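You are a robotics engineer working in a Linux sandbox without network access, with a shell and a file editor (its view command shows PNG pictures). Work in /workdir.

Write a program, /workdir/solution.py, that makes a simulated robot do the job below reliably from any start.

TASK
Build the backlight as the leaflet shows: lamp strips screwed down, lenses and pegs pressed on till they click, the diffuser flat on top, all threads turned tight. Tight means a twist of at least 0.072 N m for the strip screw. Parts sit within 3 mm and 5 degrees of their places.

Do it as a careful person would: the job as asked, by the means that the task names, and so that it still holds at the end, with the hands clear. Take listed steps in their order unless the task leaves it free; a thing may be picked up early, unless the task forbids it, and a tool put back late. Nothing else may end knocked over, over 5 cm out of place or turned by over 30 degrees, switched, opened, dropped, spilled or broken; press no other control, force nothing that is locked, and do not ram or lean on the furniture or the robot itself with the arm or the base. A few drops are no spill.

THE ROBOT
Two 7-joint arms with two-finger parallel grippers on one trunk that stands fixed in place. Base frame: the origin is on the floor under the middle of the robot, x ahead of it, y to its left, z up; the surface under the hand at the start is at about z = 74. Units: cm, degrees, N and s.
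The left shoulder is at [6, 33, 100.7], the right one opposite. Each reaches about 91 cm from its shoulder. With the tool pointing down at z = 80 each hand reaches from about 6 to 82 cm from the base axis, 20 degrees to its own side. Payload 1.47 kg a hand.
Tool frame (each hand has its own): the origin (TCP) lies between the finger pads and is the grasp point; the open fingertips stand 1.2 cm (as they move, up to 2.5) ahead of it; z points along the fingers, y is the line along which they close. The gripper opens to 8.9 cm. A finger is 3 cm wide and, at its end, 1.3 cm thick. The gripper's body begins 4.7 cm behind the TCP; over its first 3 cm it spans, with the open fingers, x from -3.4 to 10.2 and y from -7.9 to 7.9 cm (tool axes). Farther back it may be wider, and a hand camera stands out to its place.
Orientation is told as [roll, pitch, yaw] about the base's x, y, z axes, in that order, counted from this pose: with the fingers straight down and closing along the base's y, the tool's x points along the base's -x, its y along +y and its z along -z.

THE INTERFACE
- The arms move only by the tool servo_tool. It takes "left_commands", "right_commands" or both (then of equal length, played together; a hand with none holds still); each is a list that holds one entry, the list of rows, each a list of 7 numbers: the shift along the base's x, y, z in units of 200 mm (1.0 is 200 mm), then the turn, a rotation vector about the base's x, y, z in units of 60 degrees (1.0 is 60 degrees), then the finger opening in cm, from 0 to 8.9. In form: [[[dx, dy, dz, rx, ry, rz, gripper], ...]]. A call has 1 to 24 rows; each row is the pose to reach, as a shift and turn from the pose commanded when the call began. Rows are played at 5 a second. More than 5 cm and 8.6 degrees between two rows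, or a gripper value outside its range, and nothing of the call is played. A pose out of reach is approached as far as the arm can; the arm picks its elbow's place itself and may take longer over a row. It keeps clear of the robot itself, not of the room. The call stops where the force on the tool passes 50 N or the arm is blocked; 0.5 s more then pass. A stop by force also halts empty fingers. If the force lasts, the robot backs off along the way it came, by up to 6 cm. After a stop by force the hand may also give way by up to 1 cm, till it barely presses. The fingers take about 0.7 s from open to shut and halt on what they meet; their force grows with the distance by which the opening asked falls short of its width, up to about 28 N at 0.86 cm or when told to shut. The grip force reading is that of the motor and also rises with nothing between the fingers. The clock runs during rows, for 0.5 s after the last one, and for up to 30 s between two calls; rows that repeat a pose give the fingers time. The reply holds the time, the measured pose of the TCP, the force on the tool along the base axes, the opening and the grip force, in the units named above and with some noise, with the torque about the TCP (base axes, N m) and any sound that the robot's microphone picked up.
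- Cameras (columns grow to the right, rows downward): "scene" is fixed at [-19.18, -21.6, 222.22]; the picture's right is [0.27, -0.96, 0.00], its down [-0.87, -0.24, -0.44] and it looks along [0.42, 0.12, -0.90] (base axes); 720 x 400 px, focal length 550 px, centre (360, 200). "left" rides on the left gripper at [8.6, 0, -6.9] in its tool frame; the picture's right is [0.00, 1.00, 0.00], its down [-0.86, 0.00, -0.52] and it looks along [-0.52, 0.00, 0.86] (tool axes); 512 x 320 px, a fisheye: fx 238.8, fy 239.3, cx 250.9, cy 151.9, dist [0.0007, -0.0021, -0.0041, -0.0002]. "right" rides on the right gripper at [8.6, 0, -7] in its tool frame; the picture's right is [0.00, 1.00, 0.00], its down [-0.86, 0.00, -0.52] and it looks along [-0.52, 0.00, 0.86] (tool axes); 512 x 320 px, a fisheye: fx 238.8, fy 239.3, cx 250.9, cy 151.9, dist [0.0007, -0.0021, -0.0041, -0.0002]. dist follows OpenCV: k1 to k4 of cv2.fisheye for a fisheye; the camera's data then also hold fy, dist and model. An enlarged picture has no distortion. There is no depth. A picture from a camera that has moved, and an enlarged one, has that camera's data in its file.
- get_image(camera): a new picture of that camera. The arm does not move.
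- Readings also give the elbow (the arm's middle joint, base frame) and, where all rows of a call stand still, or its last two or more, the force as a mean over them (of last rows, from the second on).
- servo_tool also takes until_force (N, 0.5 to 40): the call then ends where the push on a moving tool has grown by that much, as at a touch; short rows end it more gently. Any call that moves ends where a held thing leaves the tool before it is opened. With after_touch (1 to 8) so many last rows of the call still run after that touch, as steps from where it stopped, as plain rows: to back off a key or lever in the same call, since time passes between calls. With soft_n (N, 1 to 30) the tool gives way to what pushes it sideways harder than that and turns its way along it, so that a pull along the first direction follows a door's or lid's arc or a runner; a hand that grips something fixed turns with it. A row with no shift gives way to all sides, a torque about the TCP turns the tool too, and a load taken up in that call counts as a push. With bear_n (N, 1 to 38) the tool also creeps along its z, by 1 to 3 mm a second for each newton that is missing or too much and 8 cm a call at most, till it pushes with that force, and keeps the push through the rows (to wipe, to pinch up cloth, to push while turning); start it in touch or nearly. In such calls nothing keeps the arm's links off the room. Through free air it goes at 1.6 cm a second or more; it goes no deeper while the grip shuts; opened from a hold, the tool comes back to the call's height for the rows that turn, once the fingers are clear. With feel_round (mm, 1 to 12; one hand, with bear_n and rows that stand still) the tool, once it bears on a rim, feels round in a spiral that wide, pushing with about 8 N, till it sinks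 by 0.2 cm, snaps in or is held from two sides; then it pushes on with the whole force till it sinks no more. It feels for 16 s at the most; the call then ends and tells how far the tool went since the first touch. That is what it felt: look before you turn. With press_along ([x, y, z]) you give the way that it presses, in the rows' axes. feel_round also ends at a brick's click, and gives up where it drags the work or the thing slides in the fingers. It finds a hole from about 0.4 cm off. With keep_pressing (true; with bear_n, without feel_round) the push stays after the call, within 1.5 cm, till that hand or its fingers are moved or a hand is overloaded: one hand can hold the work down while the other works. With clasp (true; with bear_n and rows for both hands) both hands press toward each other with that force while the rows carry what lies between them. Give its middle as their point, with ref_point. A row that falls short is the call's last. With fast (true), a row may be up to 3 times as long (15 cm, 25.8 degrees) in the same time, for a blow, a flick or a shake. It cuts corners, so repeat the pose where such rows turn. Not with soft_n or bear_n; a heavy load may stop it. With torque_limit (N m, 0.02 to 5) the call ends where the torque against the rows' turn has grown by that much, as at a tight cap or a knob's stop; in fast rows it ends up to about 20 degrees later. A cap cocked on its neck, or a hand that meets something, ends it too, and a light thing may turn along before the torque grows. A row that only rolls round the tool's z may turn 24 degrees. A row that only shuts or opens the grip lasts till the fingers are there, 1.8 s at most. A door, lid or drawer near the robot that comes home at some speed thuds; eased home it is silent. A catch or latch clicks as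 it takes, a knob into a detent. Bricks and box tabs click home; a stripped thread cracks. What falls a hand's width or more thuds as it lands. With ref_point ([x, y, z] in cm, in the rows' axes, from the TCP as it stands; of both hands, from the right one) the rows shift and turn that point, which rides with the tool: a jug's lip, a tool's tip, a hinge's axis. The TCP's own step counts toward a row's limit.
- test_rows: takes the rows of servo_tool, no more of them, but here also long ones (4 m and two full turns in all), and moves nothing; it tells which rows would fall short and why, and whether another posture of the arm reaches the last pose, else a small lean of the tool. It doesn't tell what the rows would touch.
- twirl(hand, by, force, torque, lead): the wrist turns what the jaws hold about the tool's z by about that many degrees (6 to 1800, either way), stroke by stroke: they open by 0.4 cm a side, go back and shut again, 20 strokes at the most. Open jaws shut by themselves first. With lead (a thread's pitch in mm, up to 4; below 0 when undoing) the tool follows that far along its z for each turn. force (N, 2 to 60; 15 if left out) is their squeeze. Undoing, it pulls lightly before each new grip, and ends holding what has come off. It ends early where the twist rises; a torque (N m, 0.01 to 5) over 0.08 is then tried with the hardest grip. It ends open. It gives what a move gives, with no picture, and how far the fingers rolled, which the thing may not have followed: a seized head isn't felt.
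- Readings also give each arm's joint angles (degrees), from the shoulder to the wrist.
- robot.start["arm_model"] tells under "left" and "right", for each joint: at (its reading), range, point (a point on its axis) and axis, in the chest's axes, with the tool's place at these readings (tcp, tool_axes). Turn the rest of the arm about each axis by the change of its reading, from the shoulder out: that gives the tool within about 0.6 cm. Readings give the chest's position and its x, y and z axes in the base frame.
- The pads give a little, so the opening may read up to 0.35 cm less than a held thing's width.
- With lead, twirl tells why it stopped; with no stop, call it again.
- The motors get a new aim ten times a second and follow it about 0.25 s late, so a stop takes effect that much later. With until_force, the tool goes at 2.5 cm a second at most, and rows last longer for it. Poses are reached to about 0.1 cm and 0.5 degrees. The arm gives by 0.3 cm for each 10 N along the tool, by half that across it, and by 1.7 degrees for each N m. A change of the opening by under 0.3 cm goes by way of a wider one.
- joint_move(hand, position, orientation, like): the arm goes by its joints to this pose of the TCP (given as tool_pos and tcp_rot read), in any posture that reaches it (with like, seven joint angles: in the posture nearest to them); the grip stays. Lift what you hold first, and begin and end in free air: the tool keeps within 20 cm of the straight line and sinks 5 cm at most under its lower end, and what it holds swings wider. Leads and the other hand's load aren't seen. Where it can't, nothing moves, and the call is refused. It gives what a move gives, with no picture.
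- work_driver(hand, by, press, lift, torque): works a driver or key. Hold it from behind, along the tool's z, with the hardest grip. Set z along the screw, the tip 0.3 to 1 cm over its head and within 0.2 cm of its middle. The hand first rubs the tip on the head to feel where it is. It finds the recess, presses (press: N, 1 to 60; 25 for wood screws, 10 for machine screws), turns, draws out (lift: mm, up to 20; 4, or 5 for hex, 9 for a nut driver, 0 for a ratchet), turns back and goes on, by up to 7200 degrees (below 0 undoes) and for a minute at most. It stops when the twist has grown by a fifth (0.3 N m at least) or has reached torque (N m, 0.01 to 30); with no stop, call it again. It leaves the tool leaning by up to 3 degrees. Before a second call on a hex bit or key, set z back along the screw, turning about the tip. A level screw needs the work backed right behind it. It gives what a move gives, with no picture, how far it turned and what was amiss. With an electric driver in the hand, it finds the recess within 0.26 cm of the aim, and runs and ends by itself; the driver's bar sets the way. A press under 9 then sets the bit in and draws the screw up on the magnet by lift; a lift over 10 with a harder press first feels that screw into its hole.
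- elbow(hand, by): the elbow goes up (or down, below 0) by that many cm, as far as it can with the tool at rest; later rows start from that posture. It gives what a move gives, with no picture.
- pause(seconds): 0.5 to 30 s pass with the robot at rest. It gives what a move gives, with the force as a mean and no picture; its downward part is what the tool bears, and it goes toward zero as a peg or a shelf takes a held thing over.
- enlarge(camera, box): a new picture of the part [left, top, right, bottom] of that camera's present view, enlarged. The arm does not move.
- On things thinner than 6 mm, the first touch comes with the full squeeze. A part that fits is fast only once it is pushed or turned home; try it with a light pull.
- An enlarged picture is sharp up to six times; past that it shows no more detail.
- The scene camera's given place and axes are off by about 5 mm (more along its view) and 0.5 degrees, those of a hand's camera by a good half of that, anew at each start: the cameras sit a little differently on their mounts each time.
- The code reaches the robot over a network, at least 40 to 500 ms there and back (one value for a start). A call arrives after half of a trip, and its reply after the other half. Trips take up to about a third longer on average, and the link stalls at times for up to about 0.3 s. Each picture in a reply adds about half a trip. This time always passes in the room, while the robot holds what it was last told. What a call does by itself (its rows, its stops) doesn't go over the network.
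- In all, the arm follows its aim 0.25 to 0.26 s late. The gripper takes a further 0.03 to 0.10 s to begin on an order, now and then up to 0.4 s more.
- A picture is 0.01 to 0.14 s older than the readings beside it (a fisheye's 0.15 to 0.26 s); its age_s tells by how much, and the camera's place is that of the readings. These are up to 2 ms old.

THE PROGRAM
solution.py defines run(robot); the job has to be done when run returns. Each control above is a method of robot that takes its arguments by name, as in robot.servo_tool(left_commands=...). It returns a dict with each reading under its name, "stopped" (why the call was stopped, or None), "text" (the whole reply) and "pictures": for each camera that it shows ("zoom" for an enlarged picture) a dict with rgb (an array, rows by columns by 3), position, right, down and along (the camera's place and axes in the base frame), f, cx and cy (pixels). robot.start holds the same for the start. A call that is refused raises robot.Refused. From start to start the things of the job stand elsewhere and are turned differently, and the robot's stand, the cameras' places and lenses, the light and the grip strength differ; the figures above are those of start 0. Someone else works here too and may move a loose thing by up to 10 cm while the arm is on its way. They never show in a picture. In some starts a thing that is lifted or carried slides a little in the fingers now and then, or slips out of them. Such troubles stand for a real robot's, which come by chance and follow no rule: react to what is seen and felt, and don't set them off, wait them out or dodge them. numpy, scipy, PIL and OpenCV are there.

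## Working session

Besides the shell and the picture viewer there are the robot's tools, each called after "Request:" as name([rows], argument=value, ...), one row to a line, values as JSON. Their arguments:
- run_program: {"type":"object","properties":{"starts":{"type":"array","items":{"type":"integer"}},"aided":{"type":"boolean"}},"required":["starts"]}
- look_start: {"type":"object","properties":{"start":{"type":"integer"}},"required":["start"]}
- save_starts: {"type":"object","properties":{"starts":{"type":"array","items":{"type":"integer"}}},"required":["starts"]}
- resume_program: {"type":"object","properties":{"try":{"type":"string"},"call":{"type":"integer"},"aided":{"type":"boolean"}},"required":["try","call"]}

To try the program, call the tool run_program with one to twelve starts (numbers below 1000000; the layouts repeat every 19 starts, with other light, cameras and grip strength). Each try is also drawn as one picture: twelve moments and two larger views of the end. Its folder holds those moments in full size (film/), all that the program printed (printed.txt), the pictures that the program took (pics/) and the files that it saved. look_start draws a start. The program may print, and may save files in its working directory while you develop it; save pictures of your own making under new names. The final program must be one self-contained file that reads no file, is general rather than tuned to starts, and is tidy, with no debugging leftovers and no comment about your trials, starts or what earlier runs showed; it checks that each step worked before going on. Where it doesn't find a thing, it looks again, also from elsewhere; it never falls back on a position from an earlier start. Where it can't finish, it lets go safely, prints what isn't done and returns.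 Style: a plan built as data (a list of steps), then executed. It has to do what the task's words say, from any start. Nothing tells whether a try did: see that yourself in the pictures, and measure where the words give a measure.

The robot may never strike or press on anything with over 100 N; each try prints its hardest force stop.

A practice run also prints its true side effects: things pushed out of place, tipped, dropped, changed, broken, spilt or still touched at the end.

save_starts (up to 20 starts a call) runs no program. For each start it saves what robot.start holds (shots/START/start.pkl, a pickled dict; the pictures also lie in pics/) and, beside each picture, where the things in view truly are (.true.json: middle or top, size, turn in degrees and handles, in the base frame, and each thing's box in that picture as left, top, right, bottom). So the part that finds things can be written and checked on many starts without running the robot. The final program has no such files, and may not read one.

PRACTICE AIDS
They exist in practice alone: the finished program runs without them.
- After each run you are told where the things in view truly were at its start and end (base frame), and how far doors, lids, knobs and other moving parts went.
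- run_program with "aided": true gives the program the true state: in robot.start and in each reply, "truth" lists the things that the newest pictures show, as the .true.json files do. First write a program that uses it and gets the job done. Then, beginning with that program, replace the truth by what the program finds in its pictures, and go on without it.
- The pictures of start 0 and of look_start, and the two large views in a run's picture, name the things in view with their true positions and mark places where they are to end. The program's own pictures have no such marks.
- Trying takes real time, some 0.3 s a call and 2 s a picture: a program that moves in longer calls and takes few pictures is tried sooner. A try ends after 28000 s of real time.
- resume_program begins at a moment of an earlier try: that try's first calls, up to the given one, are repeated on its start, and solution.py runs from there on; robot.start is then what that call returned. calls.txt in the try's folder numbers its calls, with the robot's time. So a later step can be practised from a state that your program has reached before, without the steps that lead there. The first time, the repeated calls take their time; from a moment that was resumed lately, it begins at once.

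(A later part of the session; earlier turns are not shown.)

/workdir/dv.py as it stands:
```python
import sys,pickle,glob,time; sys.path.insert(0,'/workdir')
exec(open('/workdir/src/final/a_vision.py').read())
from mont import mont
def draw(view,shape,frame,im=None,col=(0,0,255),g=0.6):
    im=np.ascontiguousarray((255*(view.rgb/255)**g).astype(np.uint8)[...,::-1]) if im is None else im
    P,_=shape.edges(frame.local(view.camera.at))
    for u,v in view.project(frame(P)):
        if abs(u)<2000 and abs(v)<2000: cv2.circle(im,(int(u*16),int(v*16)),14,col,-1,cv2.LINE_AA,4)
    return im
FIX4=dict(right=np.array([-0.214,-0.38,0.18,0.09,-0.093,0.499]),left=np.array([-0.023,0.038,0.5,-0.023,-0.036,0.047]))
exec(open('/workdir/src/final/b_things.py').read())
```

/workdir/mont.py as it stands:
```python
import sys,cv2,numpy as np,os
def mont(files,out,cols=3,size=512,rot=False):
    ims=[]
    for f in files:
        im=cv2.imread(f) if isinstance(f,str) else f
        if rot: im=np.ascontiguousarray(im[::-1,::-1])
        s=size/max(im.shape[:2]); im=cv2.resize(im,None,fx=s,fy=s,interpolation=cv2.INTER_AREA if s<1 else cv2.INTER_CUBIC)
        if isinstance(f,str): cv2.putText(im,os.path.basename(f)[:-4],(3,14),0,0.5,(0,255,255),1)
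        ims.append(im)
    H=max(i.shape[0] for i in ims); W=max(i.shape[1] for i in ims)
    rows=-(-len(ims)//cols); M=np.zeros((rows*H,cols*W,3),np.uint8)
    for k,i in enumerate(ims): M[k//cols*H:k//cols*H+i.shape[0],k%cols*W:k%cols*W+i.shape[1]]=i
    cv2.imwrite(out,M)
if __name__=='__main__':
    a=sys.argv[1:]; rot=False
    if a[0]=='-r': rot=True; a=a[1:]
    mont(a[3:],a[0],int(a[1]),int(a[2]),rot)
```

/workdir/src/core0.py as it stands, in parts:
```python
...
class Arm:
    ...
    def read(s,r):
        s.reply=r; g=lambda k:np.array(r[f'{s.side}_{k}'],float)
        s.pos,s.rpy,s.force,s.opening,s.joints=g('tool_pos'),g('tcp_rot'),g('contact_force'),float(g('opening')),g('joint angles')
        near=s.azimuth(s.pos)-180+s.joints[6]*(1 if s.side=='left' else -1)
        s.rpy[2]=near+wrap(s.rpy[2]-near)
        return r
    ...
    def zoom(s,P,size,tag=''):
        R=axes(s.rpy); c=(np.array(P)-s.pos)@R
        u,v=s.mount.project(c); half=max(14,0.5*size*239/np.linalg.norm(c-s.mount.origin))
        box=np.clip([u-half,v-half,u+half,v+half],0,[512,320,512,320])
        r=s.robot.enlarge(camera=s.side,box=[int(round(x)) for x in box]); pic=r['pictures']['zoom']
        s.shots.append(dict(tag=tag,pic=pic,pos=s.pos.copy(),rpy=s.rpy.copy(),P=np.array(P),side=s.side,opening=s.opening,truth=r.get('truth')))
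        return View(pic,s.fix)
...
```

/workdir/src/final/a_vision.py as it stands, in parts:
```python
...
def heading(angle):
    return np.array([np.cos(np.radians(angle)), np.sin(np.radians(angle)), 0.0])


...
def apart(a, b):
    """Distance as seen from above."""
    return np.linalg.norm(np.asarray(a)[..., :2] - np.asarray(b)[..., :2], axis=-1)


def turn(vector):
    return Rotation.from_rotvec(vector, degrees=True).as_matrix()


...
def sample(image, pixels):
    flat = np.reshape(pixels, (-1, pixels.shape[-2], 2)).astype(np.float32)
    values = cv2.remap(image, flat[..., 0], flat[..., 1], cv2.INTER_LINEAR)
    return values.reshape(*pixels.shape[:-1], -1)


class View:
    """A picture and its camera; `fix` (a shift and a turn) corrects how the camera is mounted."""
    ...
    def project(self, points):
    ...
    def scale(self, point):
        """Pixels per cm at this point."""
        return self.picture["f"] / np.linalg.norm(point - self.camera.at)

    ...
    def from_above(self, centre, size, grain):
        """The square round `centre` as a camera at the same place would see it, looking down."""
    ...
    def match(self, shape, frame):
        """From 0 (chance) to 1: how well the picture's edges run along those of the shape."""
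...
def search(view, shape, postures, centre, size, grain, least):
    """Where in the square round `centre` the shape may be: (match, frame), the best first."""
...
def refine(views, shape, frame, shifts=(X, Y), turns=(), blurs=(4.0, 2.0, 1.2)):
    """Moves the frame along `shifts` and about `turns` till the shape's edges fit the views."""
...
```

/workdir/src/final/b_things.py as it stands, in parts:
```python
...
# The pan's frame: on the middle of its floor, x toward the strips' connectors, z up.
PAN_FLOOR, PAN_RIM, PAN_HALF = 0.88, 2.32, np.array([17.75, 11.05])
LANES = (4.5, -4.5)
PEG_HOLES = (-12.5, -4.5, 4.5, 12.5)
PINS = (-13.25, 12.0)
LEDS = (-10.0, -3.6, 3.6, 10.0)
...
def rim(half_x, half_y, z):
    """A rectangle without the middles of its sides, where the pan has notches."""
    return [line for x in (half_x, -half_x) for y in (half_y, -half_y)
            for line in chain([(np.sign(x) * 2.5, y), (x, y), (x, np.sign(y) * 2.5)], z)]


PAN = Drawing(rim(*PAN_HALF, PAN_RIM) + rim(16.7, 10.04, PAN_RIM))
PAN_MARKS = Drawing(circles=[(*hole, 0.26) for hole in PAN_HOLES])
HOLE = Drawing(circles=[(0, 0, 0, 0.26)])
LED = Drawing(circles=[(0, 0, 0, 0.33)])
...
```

View /workdir/tmp/a.png

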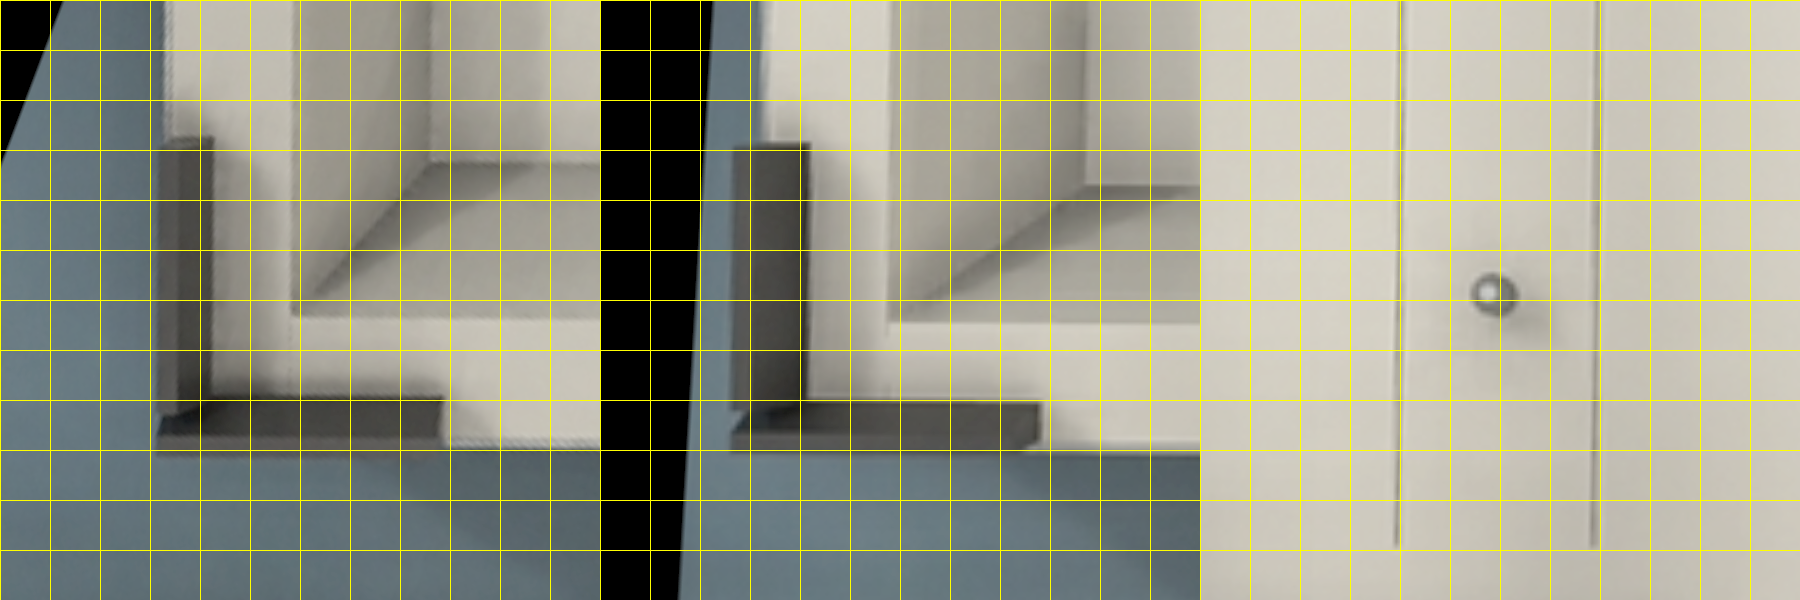

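```bash
cd /workdir && python3 - <<'E'
import re
s=open('src/final/b_things.py').read()
s=s.replace("np.array([17.75, 11.05])","np.array([18.05, 11.3])").replace("rim(16.7, 10.04,","rim(16.75, 10.04,")
s=s.replace("(*hole, 0.26)","(*hole, 0.25)").replace("(0, 0, 0, 0.26)","(0, 0, 0, 0.25)").replace("0.28)","0.25)").replace("0.33)","0.36)").replace("PINS = (-13.25","PINS = (-13.2")
s+='''

class Kind(Turned):
    """A sort of small part. Its frame lies on its axis, in the middle of its thick body."""

    def __init__(self, name, profile, body, looks):
        self.name, self.looks = name, looks
        middle = sum(body) / 2
        super().__init__([(r, h - middle) for r, h in profile])
        self.radius, self.foot, self.half_body = self.r.max(), middle, middle - body[0]


LENS = Kind("lens", [(0, 0), (0.88, 0), (0.88, 0.68), (0.745, 0.86), (0, 0.86)], (0, 0.68), None)
PEG = Kind("peg", [(0, 0), (0.25, 0), (0.25, 0.6), (0.65, 0.6), (0.65, 1.5), (0.29, 1.5), (0.07, 2.8), (0, 2.8)], (0.6, 1.5), None)
SCREW = Kind("screw", [(0, 0), (0.25, 0), (0.25, 0.65), (0.44, 0.65), (0.44, 1.0), (0.38, 1.1), (0, 1.1)], (0.65, 1.0), None)
UPRIGHT = [np.eye(3)]
LYING = [turn(Z * a) @ turn(Y * 90) for a in range(0, 360, 20)]
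'''
open('src/final/b_things.py','w').write(s)
E
python3 - <<'E'
from dv import *
for k in(0,1,2,3,5,6):
    S=pickle.load(open(f'runs/010_start{k}/shots.pkl','rb'))
    T={(t['name'],tuple(t['centre'])):t for s in S for t in s['truth']}.values()
    f=[View(s['pic']) for s in S if s['tag']=='fish'][0]
    t0=time.time(); r=search(f,PAN,[turn(Z*a) for a in range(-135,-44,2)],np.array([42,-14,74.88]),44,0.25,0.15)
    p=refine([f],PAN,r[0][1],turns=[Z],blurs=(2,1.2))
    print(k,[(round(a,2),b.at[:2].round(1).tolist(),round(b.yaw)) for a,b in r[:3]],p.at.round(2),round(p.yaw,1),round(f.match(PAN,p),2),[(t['centre'],t['yaw']) for t in T if 'pan' in t['name']],round(time.time()-t0,1))
    for kind,name in((LENS,'lens'),(PEG,'peg'),(SCREW,'strip screw')):
        t0=time.time(); C=[]
        for s in S:
            if s['tag']!='survey': continue
            v=View(s['pic'])
            for dx in(-10,0,10):
              for dy in(-10,0,10):
                c=s['P']+[dx,dy,0.2+kind.foot]
                C+=search(v,kind,UPRIGHT,c,10,0.06,0.3)
        C.sort(key=lambda x:-x[0]); D=[]
        for a,b in C:
            if all(apart(b.at,d.at)>1.2 for _,d in D): D.append((a,b))
        tt=[t for t in T if name in t['name'] and 'driver' not in t['name']]
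        print('  ',name,len(tt),' '.join('%.2f%s'%(a,'*' if any(apart(b.at,t['centre'])<1 for t in tt) else '(%.0f,%.0f)'%tuple(b.at[:2])) for a,b in D[:12]),round(time.time()-t0,1))
E
```

```text
0 [(np.float32(0.66), [36.6, -10.9], -89), (np.float32(0.6), [36.9, -12.4], -91), (np.float32(0.57), [36.9, -13.6], -91)] [ 37.14 -10.87  74.88] -90.0 0.84 [([37.3, -11.0, 76.0], -90.0)] 1.8
   lens 8 0.97* 0.94* 0.92* 0.90* 0.88* 0.88* 0.88* 0.84* 0.83(56,3) 0.72(57,30) 0.70(59,7) 0.68(55,9) 2.3
   peg 2 0.87(56,3) 0.86(55,10) 0.80(32,24) 0.79(54,-2) 0.76* 0.73* 0.72(43,34) 0.71(45,9) 0.71(47,9) 0.69(72,-36) 0.68(23,0) 0.68(50,34) 2.8
   strip screw 2 0.97* 0.95(36,27) 0.95(72,-36) 0.94(30,27) 0.92(30,31) 0.91(36,31) 0.89(43,27) 0.88(50,27) 0.86(50,31) 0.86(31,14) 0.86(33,26) 0.85(43,31) 2.8
1 [(np.float32(0.57), [38.9, -4.4], -93), (np.float32(0.51), [37.1, -4.6], -91), (np.float32(0.5), [38.4, -8.1], -93)] [38.99 -5.11 74.88] -92.1 0.87 [([39.3, -5.4, 76.0], -92.0)] 1.7
   lens 8 0.98* 0.98* 0.97* 0.96* 0.93* 0.93* 0.92* 0.91* 0.81(43,25) 0.77(32,40) 0.76(46,41) 0.73(36,29) 2.3
   peg 2 0.88(43,25) 0.86(57,12) 0.82(58,7) 0.81(63,27) 0.81* 0.73(36,29) 0.72(42,29) 0.71* 0.69(62,31) 0.67(27,34) 0.64(58,40) 0.61(34,36) 2.6
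   strip screw 2 0.98(34,36) 0.98(34,32) 0.98(55,36) 0.97(55,33) 0.97(41,36) 0.96(48,36) 0.95(41,32) 0.94(48,33) 0.92* 0.85* 0.85(57,12) 0.83(37,19) 2.4
2 [(np.float32(0.71), [38.4, -15.1], -95), (np.float32(0.62), [38.1, -17.1], -95), (np.float32(0.57), [40.6, -15.1], -95)] [ 38.68 -15.02  74.88] -94.7 0.8 [([39.0, -15.4, 76.0], -95.0)] 2.2
   lens 8 0.98* 0.97* 0.97* 0.94* 0.94* 0.93* 0.92* 0.86* 0.84(58,2) 0.73(57,24) 0.67(22,22) 0.67(53,22) 2.6
   peg 2 0.88(58,2) 0.87* 0.87(57,10) 0.84(35,30) 0.82* 0.79(56,-19) 0.75(55,-6) 0.71(47,20) 0.69(71,-42) 0.66(47,31) 0.64(21,2) 0.64(23,-2) 2.7
   strip screw 2 0.96(29,26) 0.96(31,8) 0.96(29,22) 0.96(36,26) 0.96(36,22) 0.90(43,26) 0.89(44,22) 0.89(49,22) 0.88(49,25) 0.86(35,30) 0.85(57,10) 0.84(71,-42) 2.6
3 [(np.float32(0.59), [41.9, -9.4], -89), (np.float32(0.51), [41.9, -11.1], -91), (np.float32(0.51), [41.6, -12.6], -91)] [41.95 -9.62 74.88] -89.1 0.8 [([42.4, -9.8, 76.0], -89.0)] 1.9
   lens 8 0.99* 0.97* 0.96* 0.95* 0.94* 0.93* 0.90* 0.87* 0.84(60,-6) 0.79(60,13) 0.71(27,27) 0.69(59,27) 2.4
   peg 2 0.89* 0.85(60,-6) 0.79(32,23) 0.73(27,28) 0.70(40,25) 0.70(47,34) 0.69(62,18) 0.68(48,34) 0.67(31,12) 0.64(27,-9) 0.62(28,32) 0.61(28,14) 3.2
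   strip screw 2 0.97(35,28) 0.96(55,28) 0.96(36,14) 0.95(55,31) 0.94(35,31) 0.92* 0.89(48,28) 0.89(48,31) 0.87(41,27) 0.87(38,26) 0.86(41,31) 0.81(67,14) 2.8
5 [(np.float32(0.7), [38.9, -22.9], -89), (np.float32(0.66), [38.9, -24.6], -89), (np.float32(0.59), [40.1, -22.6], -89)] [ 39.09 -22.24  74.88] -89.6 0.73 [([39.3, -22.5, 76.0], -90.0)] 2.1
   lens 8 0.98* 0.98* 0.97* 0.95* 0.95* 0.94* 0.93* 0.88* 0.78(35,25) 0.75(55,-20) 0.74(43,12) 0.67(58,17) 3.0
   peg 3 0.88* 0.85(62,10) 0.85(38,8) 0.84(55,-20) 0.83* 0.82(57,-7) 0.81(58,-16) 0.74(41,25) 0.70* 0.69(50,15) 0.68(62,20) 0.64(27,9) 2.9
   strip screw 2 0.98(55,17) 0.98(35,17) 0.97(48,17) 0.96(41,17) 0.95(35,21) 0.95(55,21) 0.91(36,3) 0.88(41,21) 0.88(48,21) 0.84(20,15) 0.83(57,-7) 0.82(20,-1) 2.5
6 [(np.float32(0.62), [46.9, -15.9], -91), (np.float32(0.56), [47.9, -18.6], -93), (np.float32(0.31), [52.1, -18.9], -105)] [ 46.67 -15.79  74.88] -90.2 0.81 [([47.3, -16.0, 76.0], -90.0)] 1.6
   lens 8 0.97* 0.95* 0.95* 0.94* 0.94* 0.93* 0.92* 0.91* 0.80(65,-27) 0.75(65,-14) 0.72(64,27) 0.71(32,-4) 2.3
   peg 2 0.81(62,2) 0.78* 0.78(39,30) 0.77(42,14) 0.77(65,-27) 0.76* 0.76(65,-7) 0.75(68,10) 0.74(67,15) 0.70(35,19) 0.69(32,0) 0.67(50,14) 2.6
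   strip screw 2 0.96(60,26) 0.96(60,23) 0.91(47,26) 0.90(54,26) 0.90(47,23) 0.89(42,8) 0.89(53,23) 0.88* 0.88(40,26) 0.87(40,23) 0.84(26,-29) 0.82(27,15) 2.7
```

```bash
cd /workdir && cat > tmp/c1.py <<'E'
from dv import *
def colour(v,kind,f):
    pts=f([r*kind.radius*heading(a) for r in(0.3,0.55,0.8) for a in range(0,360,30)])
    return np.median(sample(v.rgb,v.project(pts)),axis=0)
out={}
for k in(0,1,2,3,5,6):
    S=pickle.load(open(f'runs/010_start{k}/shots.pkl','rb'))
    T={(t['name'],tuple(t['centre'])):t for s in S for t in s['truth']}.values()
    for kind,name,post in((LENS,'lens',UPRIGHT),(PEG,'peg',UPRIGHT),(SCREW,'strip screw',UPRIGHT)):
        C=[]
        for s in S:
            if s['tag']!='survey': continue
            v=View(s['pic'])
            for dx in(-10,0,10):
              for dy in(-10,0,10):
                C+=[(a,b,v) for a,b in search(v,kind,post,s['P']+[dx,dy,0.2+kind.foot],10,0.06,0.5)]
        C.sort(key=lambda x:-x[0]); D=[]
        tt=[t for t in T if name in t['name'] and 'driver' not in t['name']]
        for a,b,v in C:
            if all(apart(b.at,d[1].at)>1.2 or d[2] is not v for d in D): D.append((a,b,v,any(apart(b.at,t['centre'])<1 for t in tt),colour(v,kind,b)))
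        out[k,kind.name]=[(a,b.at,ok,c,v.from_above(b.at,3.2,0.04).rgb) for a,b,v,ok,c in D]
pickle.dump(out,open('tmp/cands.pkl','wb'))
E
PYTHONPATH=. python3 tmp/c1.py; python3 - <<'E'
from dv import *
out=pickle.load(open('tmp/cands.pkl','rb'))
for n in('lens','peg','screw'):
    print(n,[(k,round(float(a),2),c.astype(int).tolist()) for (k,m),D in out.items() if m==n for a,b,ok,c,_ in D if ok][::(4 if n=='lens' else 1)])
ims=[]
for (k,m),D in out.items():
    if m!='screw': continue
    E=[d for d in D if d[3].max()<90][:16]
    for a,b,ok,c,im in E:
        im=np.ascontiguousarray((255*(im/255)**.5).astype(np.uint8)[...,::-1]); im=cv2.resize(im,(110,110)); cv2.putText(im,'%.2f%s'%(a,'*'*ok),(2,12),0,.45,(0,255,255)); ims.append(im)
    ims+=[np.zeros((110,110,3),np.uint8)]*(16-len(E))
mont(ims,'tmp/a.png',16,110)
E
```

```text
Traceback (most recent call last):
  File "/workdir/tmp/c1.py", line 1, in <module>
    from dv import *
  File "/workdir/dv.py", line 2, in <module>
    exec(open('/workdir/src/final/a_vision.py').read())
    ~~~~^^^^^^^^^^^^^^^^^^^^^^^^^^^^^^^^^^^^^^^^^^^^^^^
  File "<string>", line 9, in <module>
ModuleNotFoundError: No module named 'cv2'
Traceback (most recent call last):
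  File "<stdin>", line 2, in <module>
FileNotFoundError: [Errno 2] No such file or directory: 'tmp/cands.pkl'
```

View /workdir/tmp/a.png

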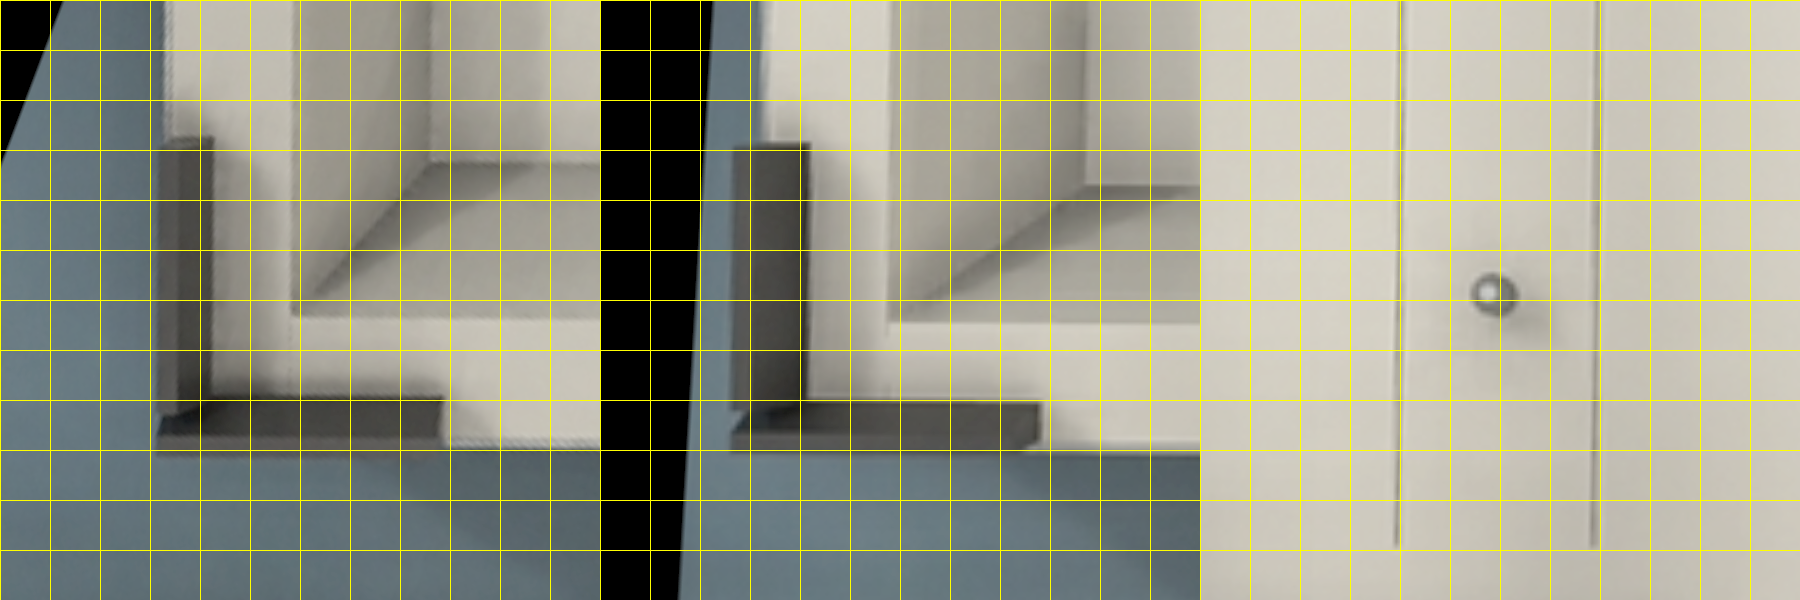

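```bash
cd /workdir && python3 < tmp/c1.py; python3 - <<'E'
from dv import *
out=pickle.load(open('tmp/cands.pkl','rb'))
for n in('lens','peg','screw'):
    print(n,[(k,round(float(a),2),c.astype(int).tolist()) for (k,m),D in out.items() if m==n for a,b,ok,c,_ in D if ok][::(4 if n=='lens' else 1)])
ims=[]
for (k,m),D in out.items():
    if m!='screw': continue
    E=[d for d in D if d[3].max()<90][:16]
    for a,b,ok,c,im in E:
        im=np.ascontiguousarray((255*(im/255)**.5).astype(np.uint8)[...,::-1]); im=cv2.resize(im,(110,110)); cv2.putText(im,'%.2f%s'%(a,'*'*ok),(2,12),0,.45,(0,255,255)); ims.append(im)
    ims+=[np.zeros((110,110,3),np.uint8)]*(16-len(E))
mont(ims,'tmp/a.png',16,110)
E
```

```text
lens [(0, 0.97, [119, 132, 130]), (0, 0.9, [130, 146, 146]), (0, 0.88, [127, 141, 143]), (0, 0.56, [133, 146, 144]), (1, 0.96, [123, 134, 130]), (1, 0.92, [127, 135, 131]), (2, 0.97, [118, 129, 129]), (2, 0.93, [140, 156, 156]), (2, 0.86, [94, 105, 104]), (3, 0.97, [102, 116, 118]), (3, 0.94, [113, 127, 130]), (3, 0.88, [136, 153, 157]), (5, 0.97, [218, 237, 238]), (5, 0.93, [202, 216, 214]), (6, 0.95, [129, 146, 145]), (6, 0.93, [162, 183, 184]), (6, 0.9, [186, 205, 204])]
peg [(0, 0.76, [146, 128, 81]), (0, 0.73, [147, 129, 83]), (1, 0.81, [125, 108, 70]), (1, 0.71, [112, 97, 63]), (1, 0.63, [137, 119, 71]), (2, 0.87, [133, 116, 73]), (2, 0.85, [137, 120, 78]), (2, 0.82, [105, 92, 58]), (2, 0.72, [151, 134, 89]), (3, 0.89, [142, 127, 83]), (5, 0.88, [176, 157, 105]), (5, 0.83, [231, 207, 134]), (5, 0.83, [152, 134, 88]), (5, 0.7, [172, 154, 100]), (6, 0.78, [191, 178, 120]), (6, 0.76, [175, 161, 109])]
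screw [(0, 0.97, [18, 19, 18]), (0, 0.79, [29, 29, 29]), (1, 0.92, [20, 23, 24]), (1, 0.85, [32, 32, 31]), (2, 0.72, [52, 52, 53]), (2, 0.64, [11, 12, 12]), (3, 0.92, [19, 21, 21]), (3, 0.76, [46, 51, 55]), (3, 0.67, [20, 21, 23]), (3, 0.52, [15, 15, 16]), (5, 0.81, [45, 47, 48]), (5, 0.79, [26, 26, 27]), (5, 0.78, [250, 245, 227]), (6, 0.88, [32, 35, 40]), (6, 0.81, [30, 31, 32])]
```

View /workdir/tmp/a.png

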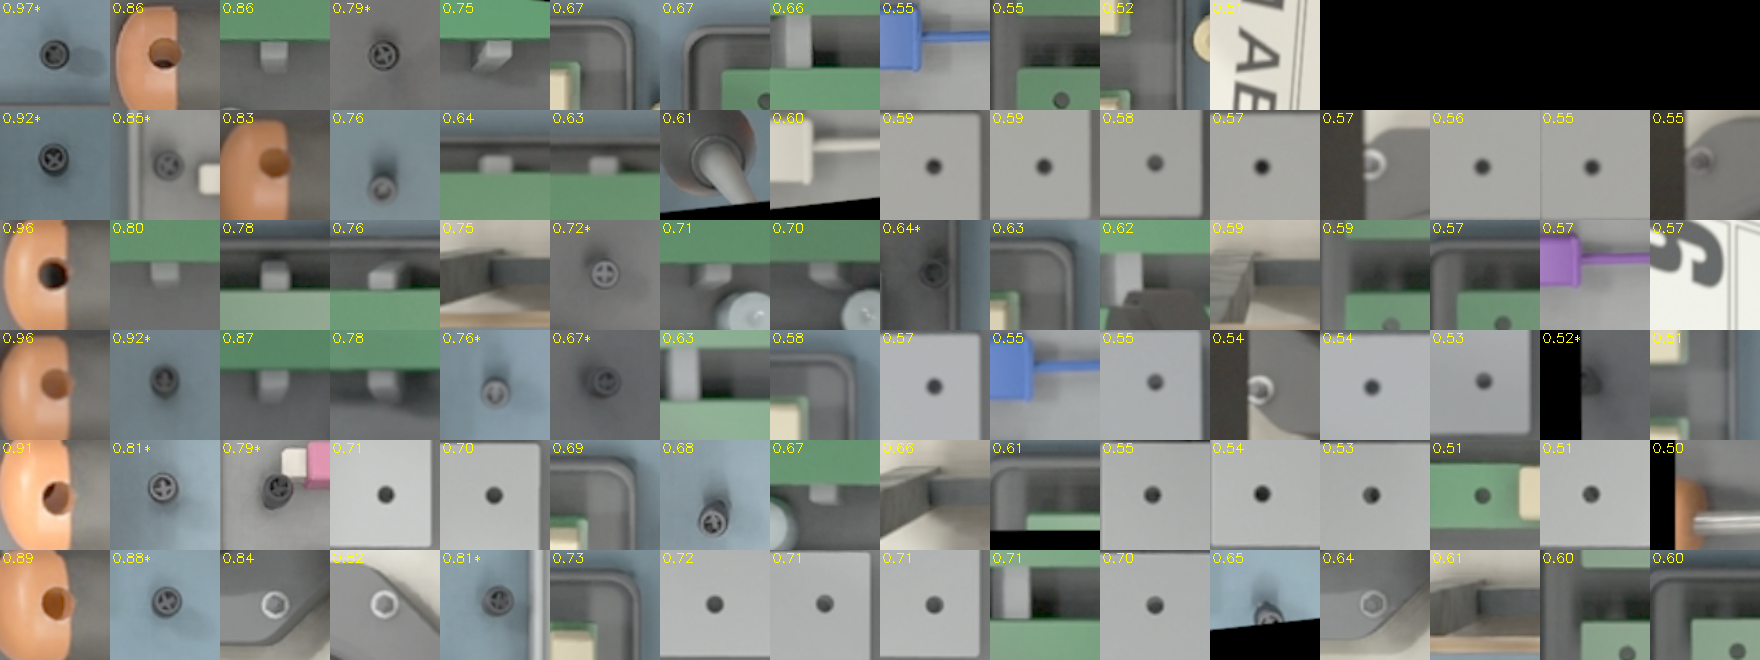

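```bash
cd /workdir && python3 - <<'E'
from dv import *
ims=[]
for r in('013','014'):
    B=pickle.load(open(f'runs/{r}_start4/shots.pkl','rb'))
    for s in B:
        if s['tag'] in('pre','held','hole'):
            v=View(s['pic'],FIX4['left']); print(r,s['tag'],s['P'].round(2),s['pos'].round(2),round(v.scale(s['P'])))
            ims.append(np.ascontiguousarray((255*(v.rgb/255)**.6).astype(np.uint8)[...,::-1]))
mont(ims[:10],'tmp/a.png',5,380)
E
```

```text
013 pre [59.2  12.2  74.62] [59.17 12.34 79.06] 128
013 held [59.09 12.25 80.74] [59.09 12.25 83.24] 125
013 hole [46.83 -6.05 75.6 ] [46.73 -5.85 79.6 ] 128
014 pre [59.2  12.2  74.62] [59.16 12.36 79.04] 127
014 held [59.1  12.01 80.55] [59.1  12.01 83.05] 126
014 hole [46.83 -6.05 75.6 ] [46.65 -5.92 79.69] 128
014 pre [64.7 24.6 75.4] [64.66 24.68 79.86] 128
014 held [64.78 24.92 81.36] [64.78 24.92 83.86] 126
014 hole [37.83 -6.05 75.6 ] [37.81 -6.03 79.62] 128
```

View /workdir/tmp/a.png

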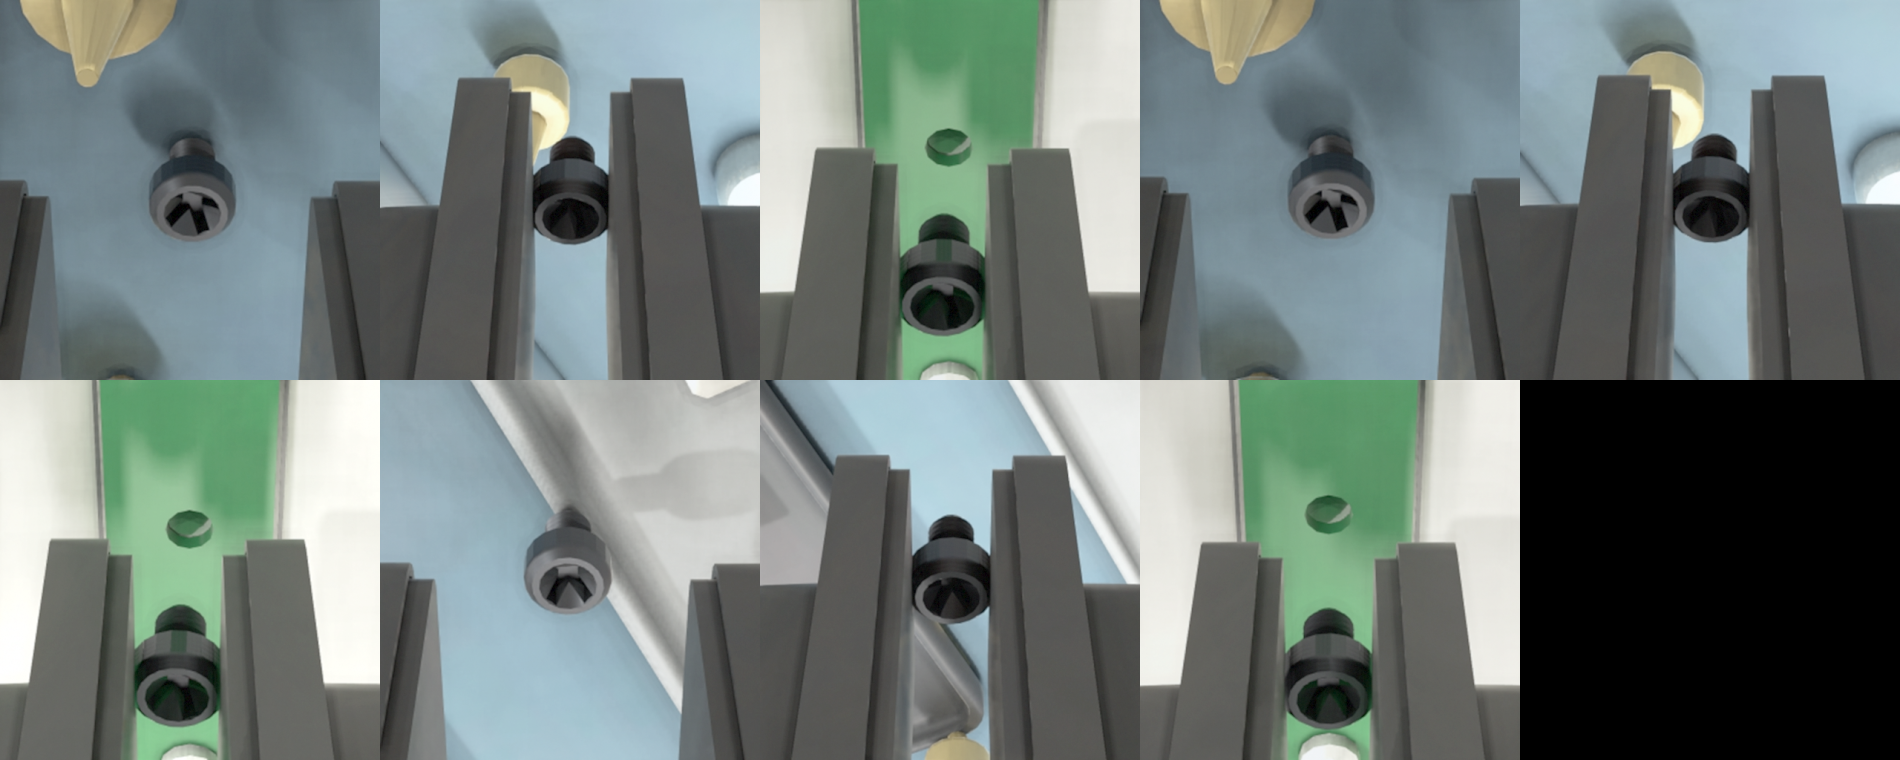

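```bash
cd /workdir && ls runs; ls runs/00[1-4]*/pics | head -30; python3 - <<'E'
import cv2,glob
from mont import mont
f=sorted(glob.glob('runs/00[1-4]*/pics/*zoom.png'))[:6]; print(f)
mont(f,'tmp/a.png',3,512)
E
```

```text
002_start4
003_start4
004_start4
005_start4
006_start4
007_start4
008_start4
009_start4
010_start0
010_start1
010_start2
010_start3
010_start5
010_start6
011_start4
012_start4
013_start4
014_start4
015_start0
015_start11
runs/002_start4/pics:
000_left.json
000_left.png
000_right.json
000_right.png
000_scene.json
000_scene.png
001_zoom.json
001_zoom.png
002_zoom.json
002_zoom.png
004_right.json
004_right.png
005_zoom.json
005_zoom.png
008_right.json
008_right.png
010_left.json
010_left.png

runs/003_start4/pics:
000_left.json
000_left.png
000_right.json
000_right.png
000_scene.json
000_scene.png
002_right.json
002_right.png
003_zoom.json
['runs/002_start4/pics/001_zoom.png', 'runs/002_start4/pics/002_zoom.png', 'runs/002_start4/pics/005_zoom.png', 'runs/003_start4/pics/003_zoom.png', 'runs/003_start4/pics/004_zoom.png', 'runs/003_start4/pics/005_zoom.png']
```

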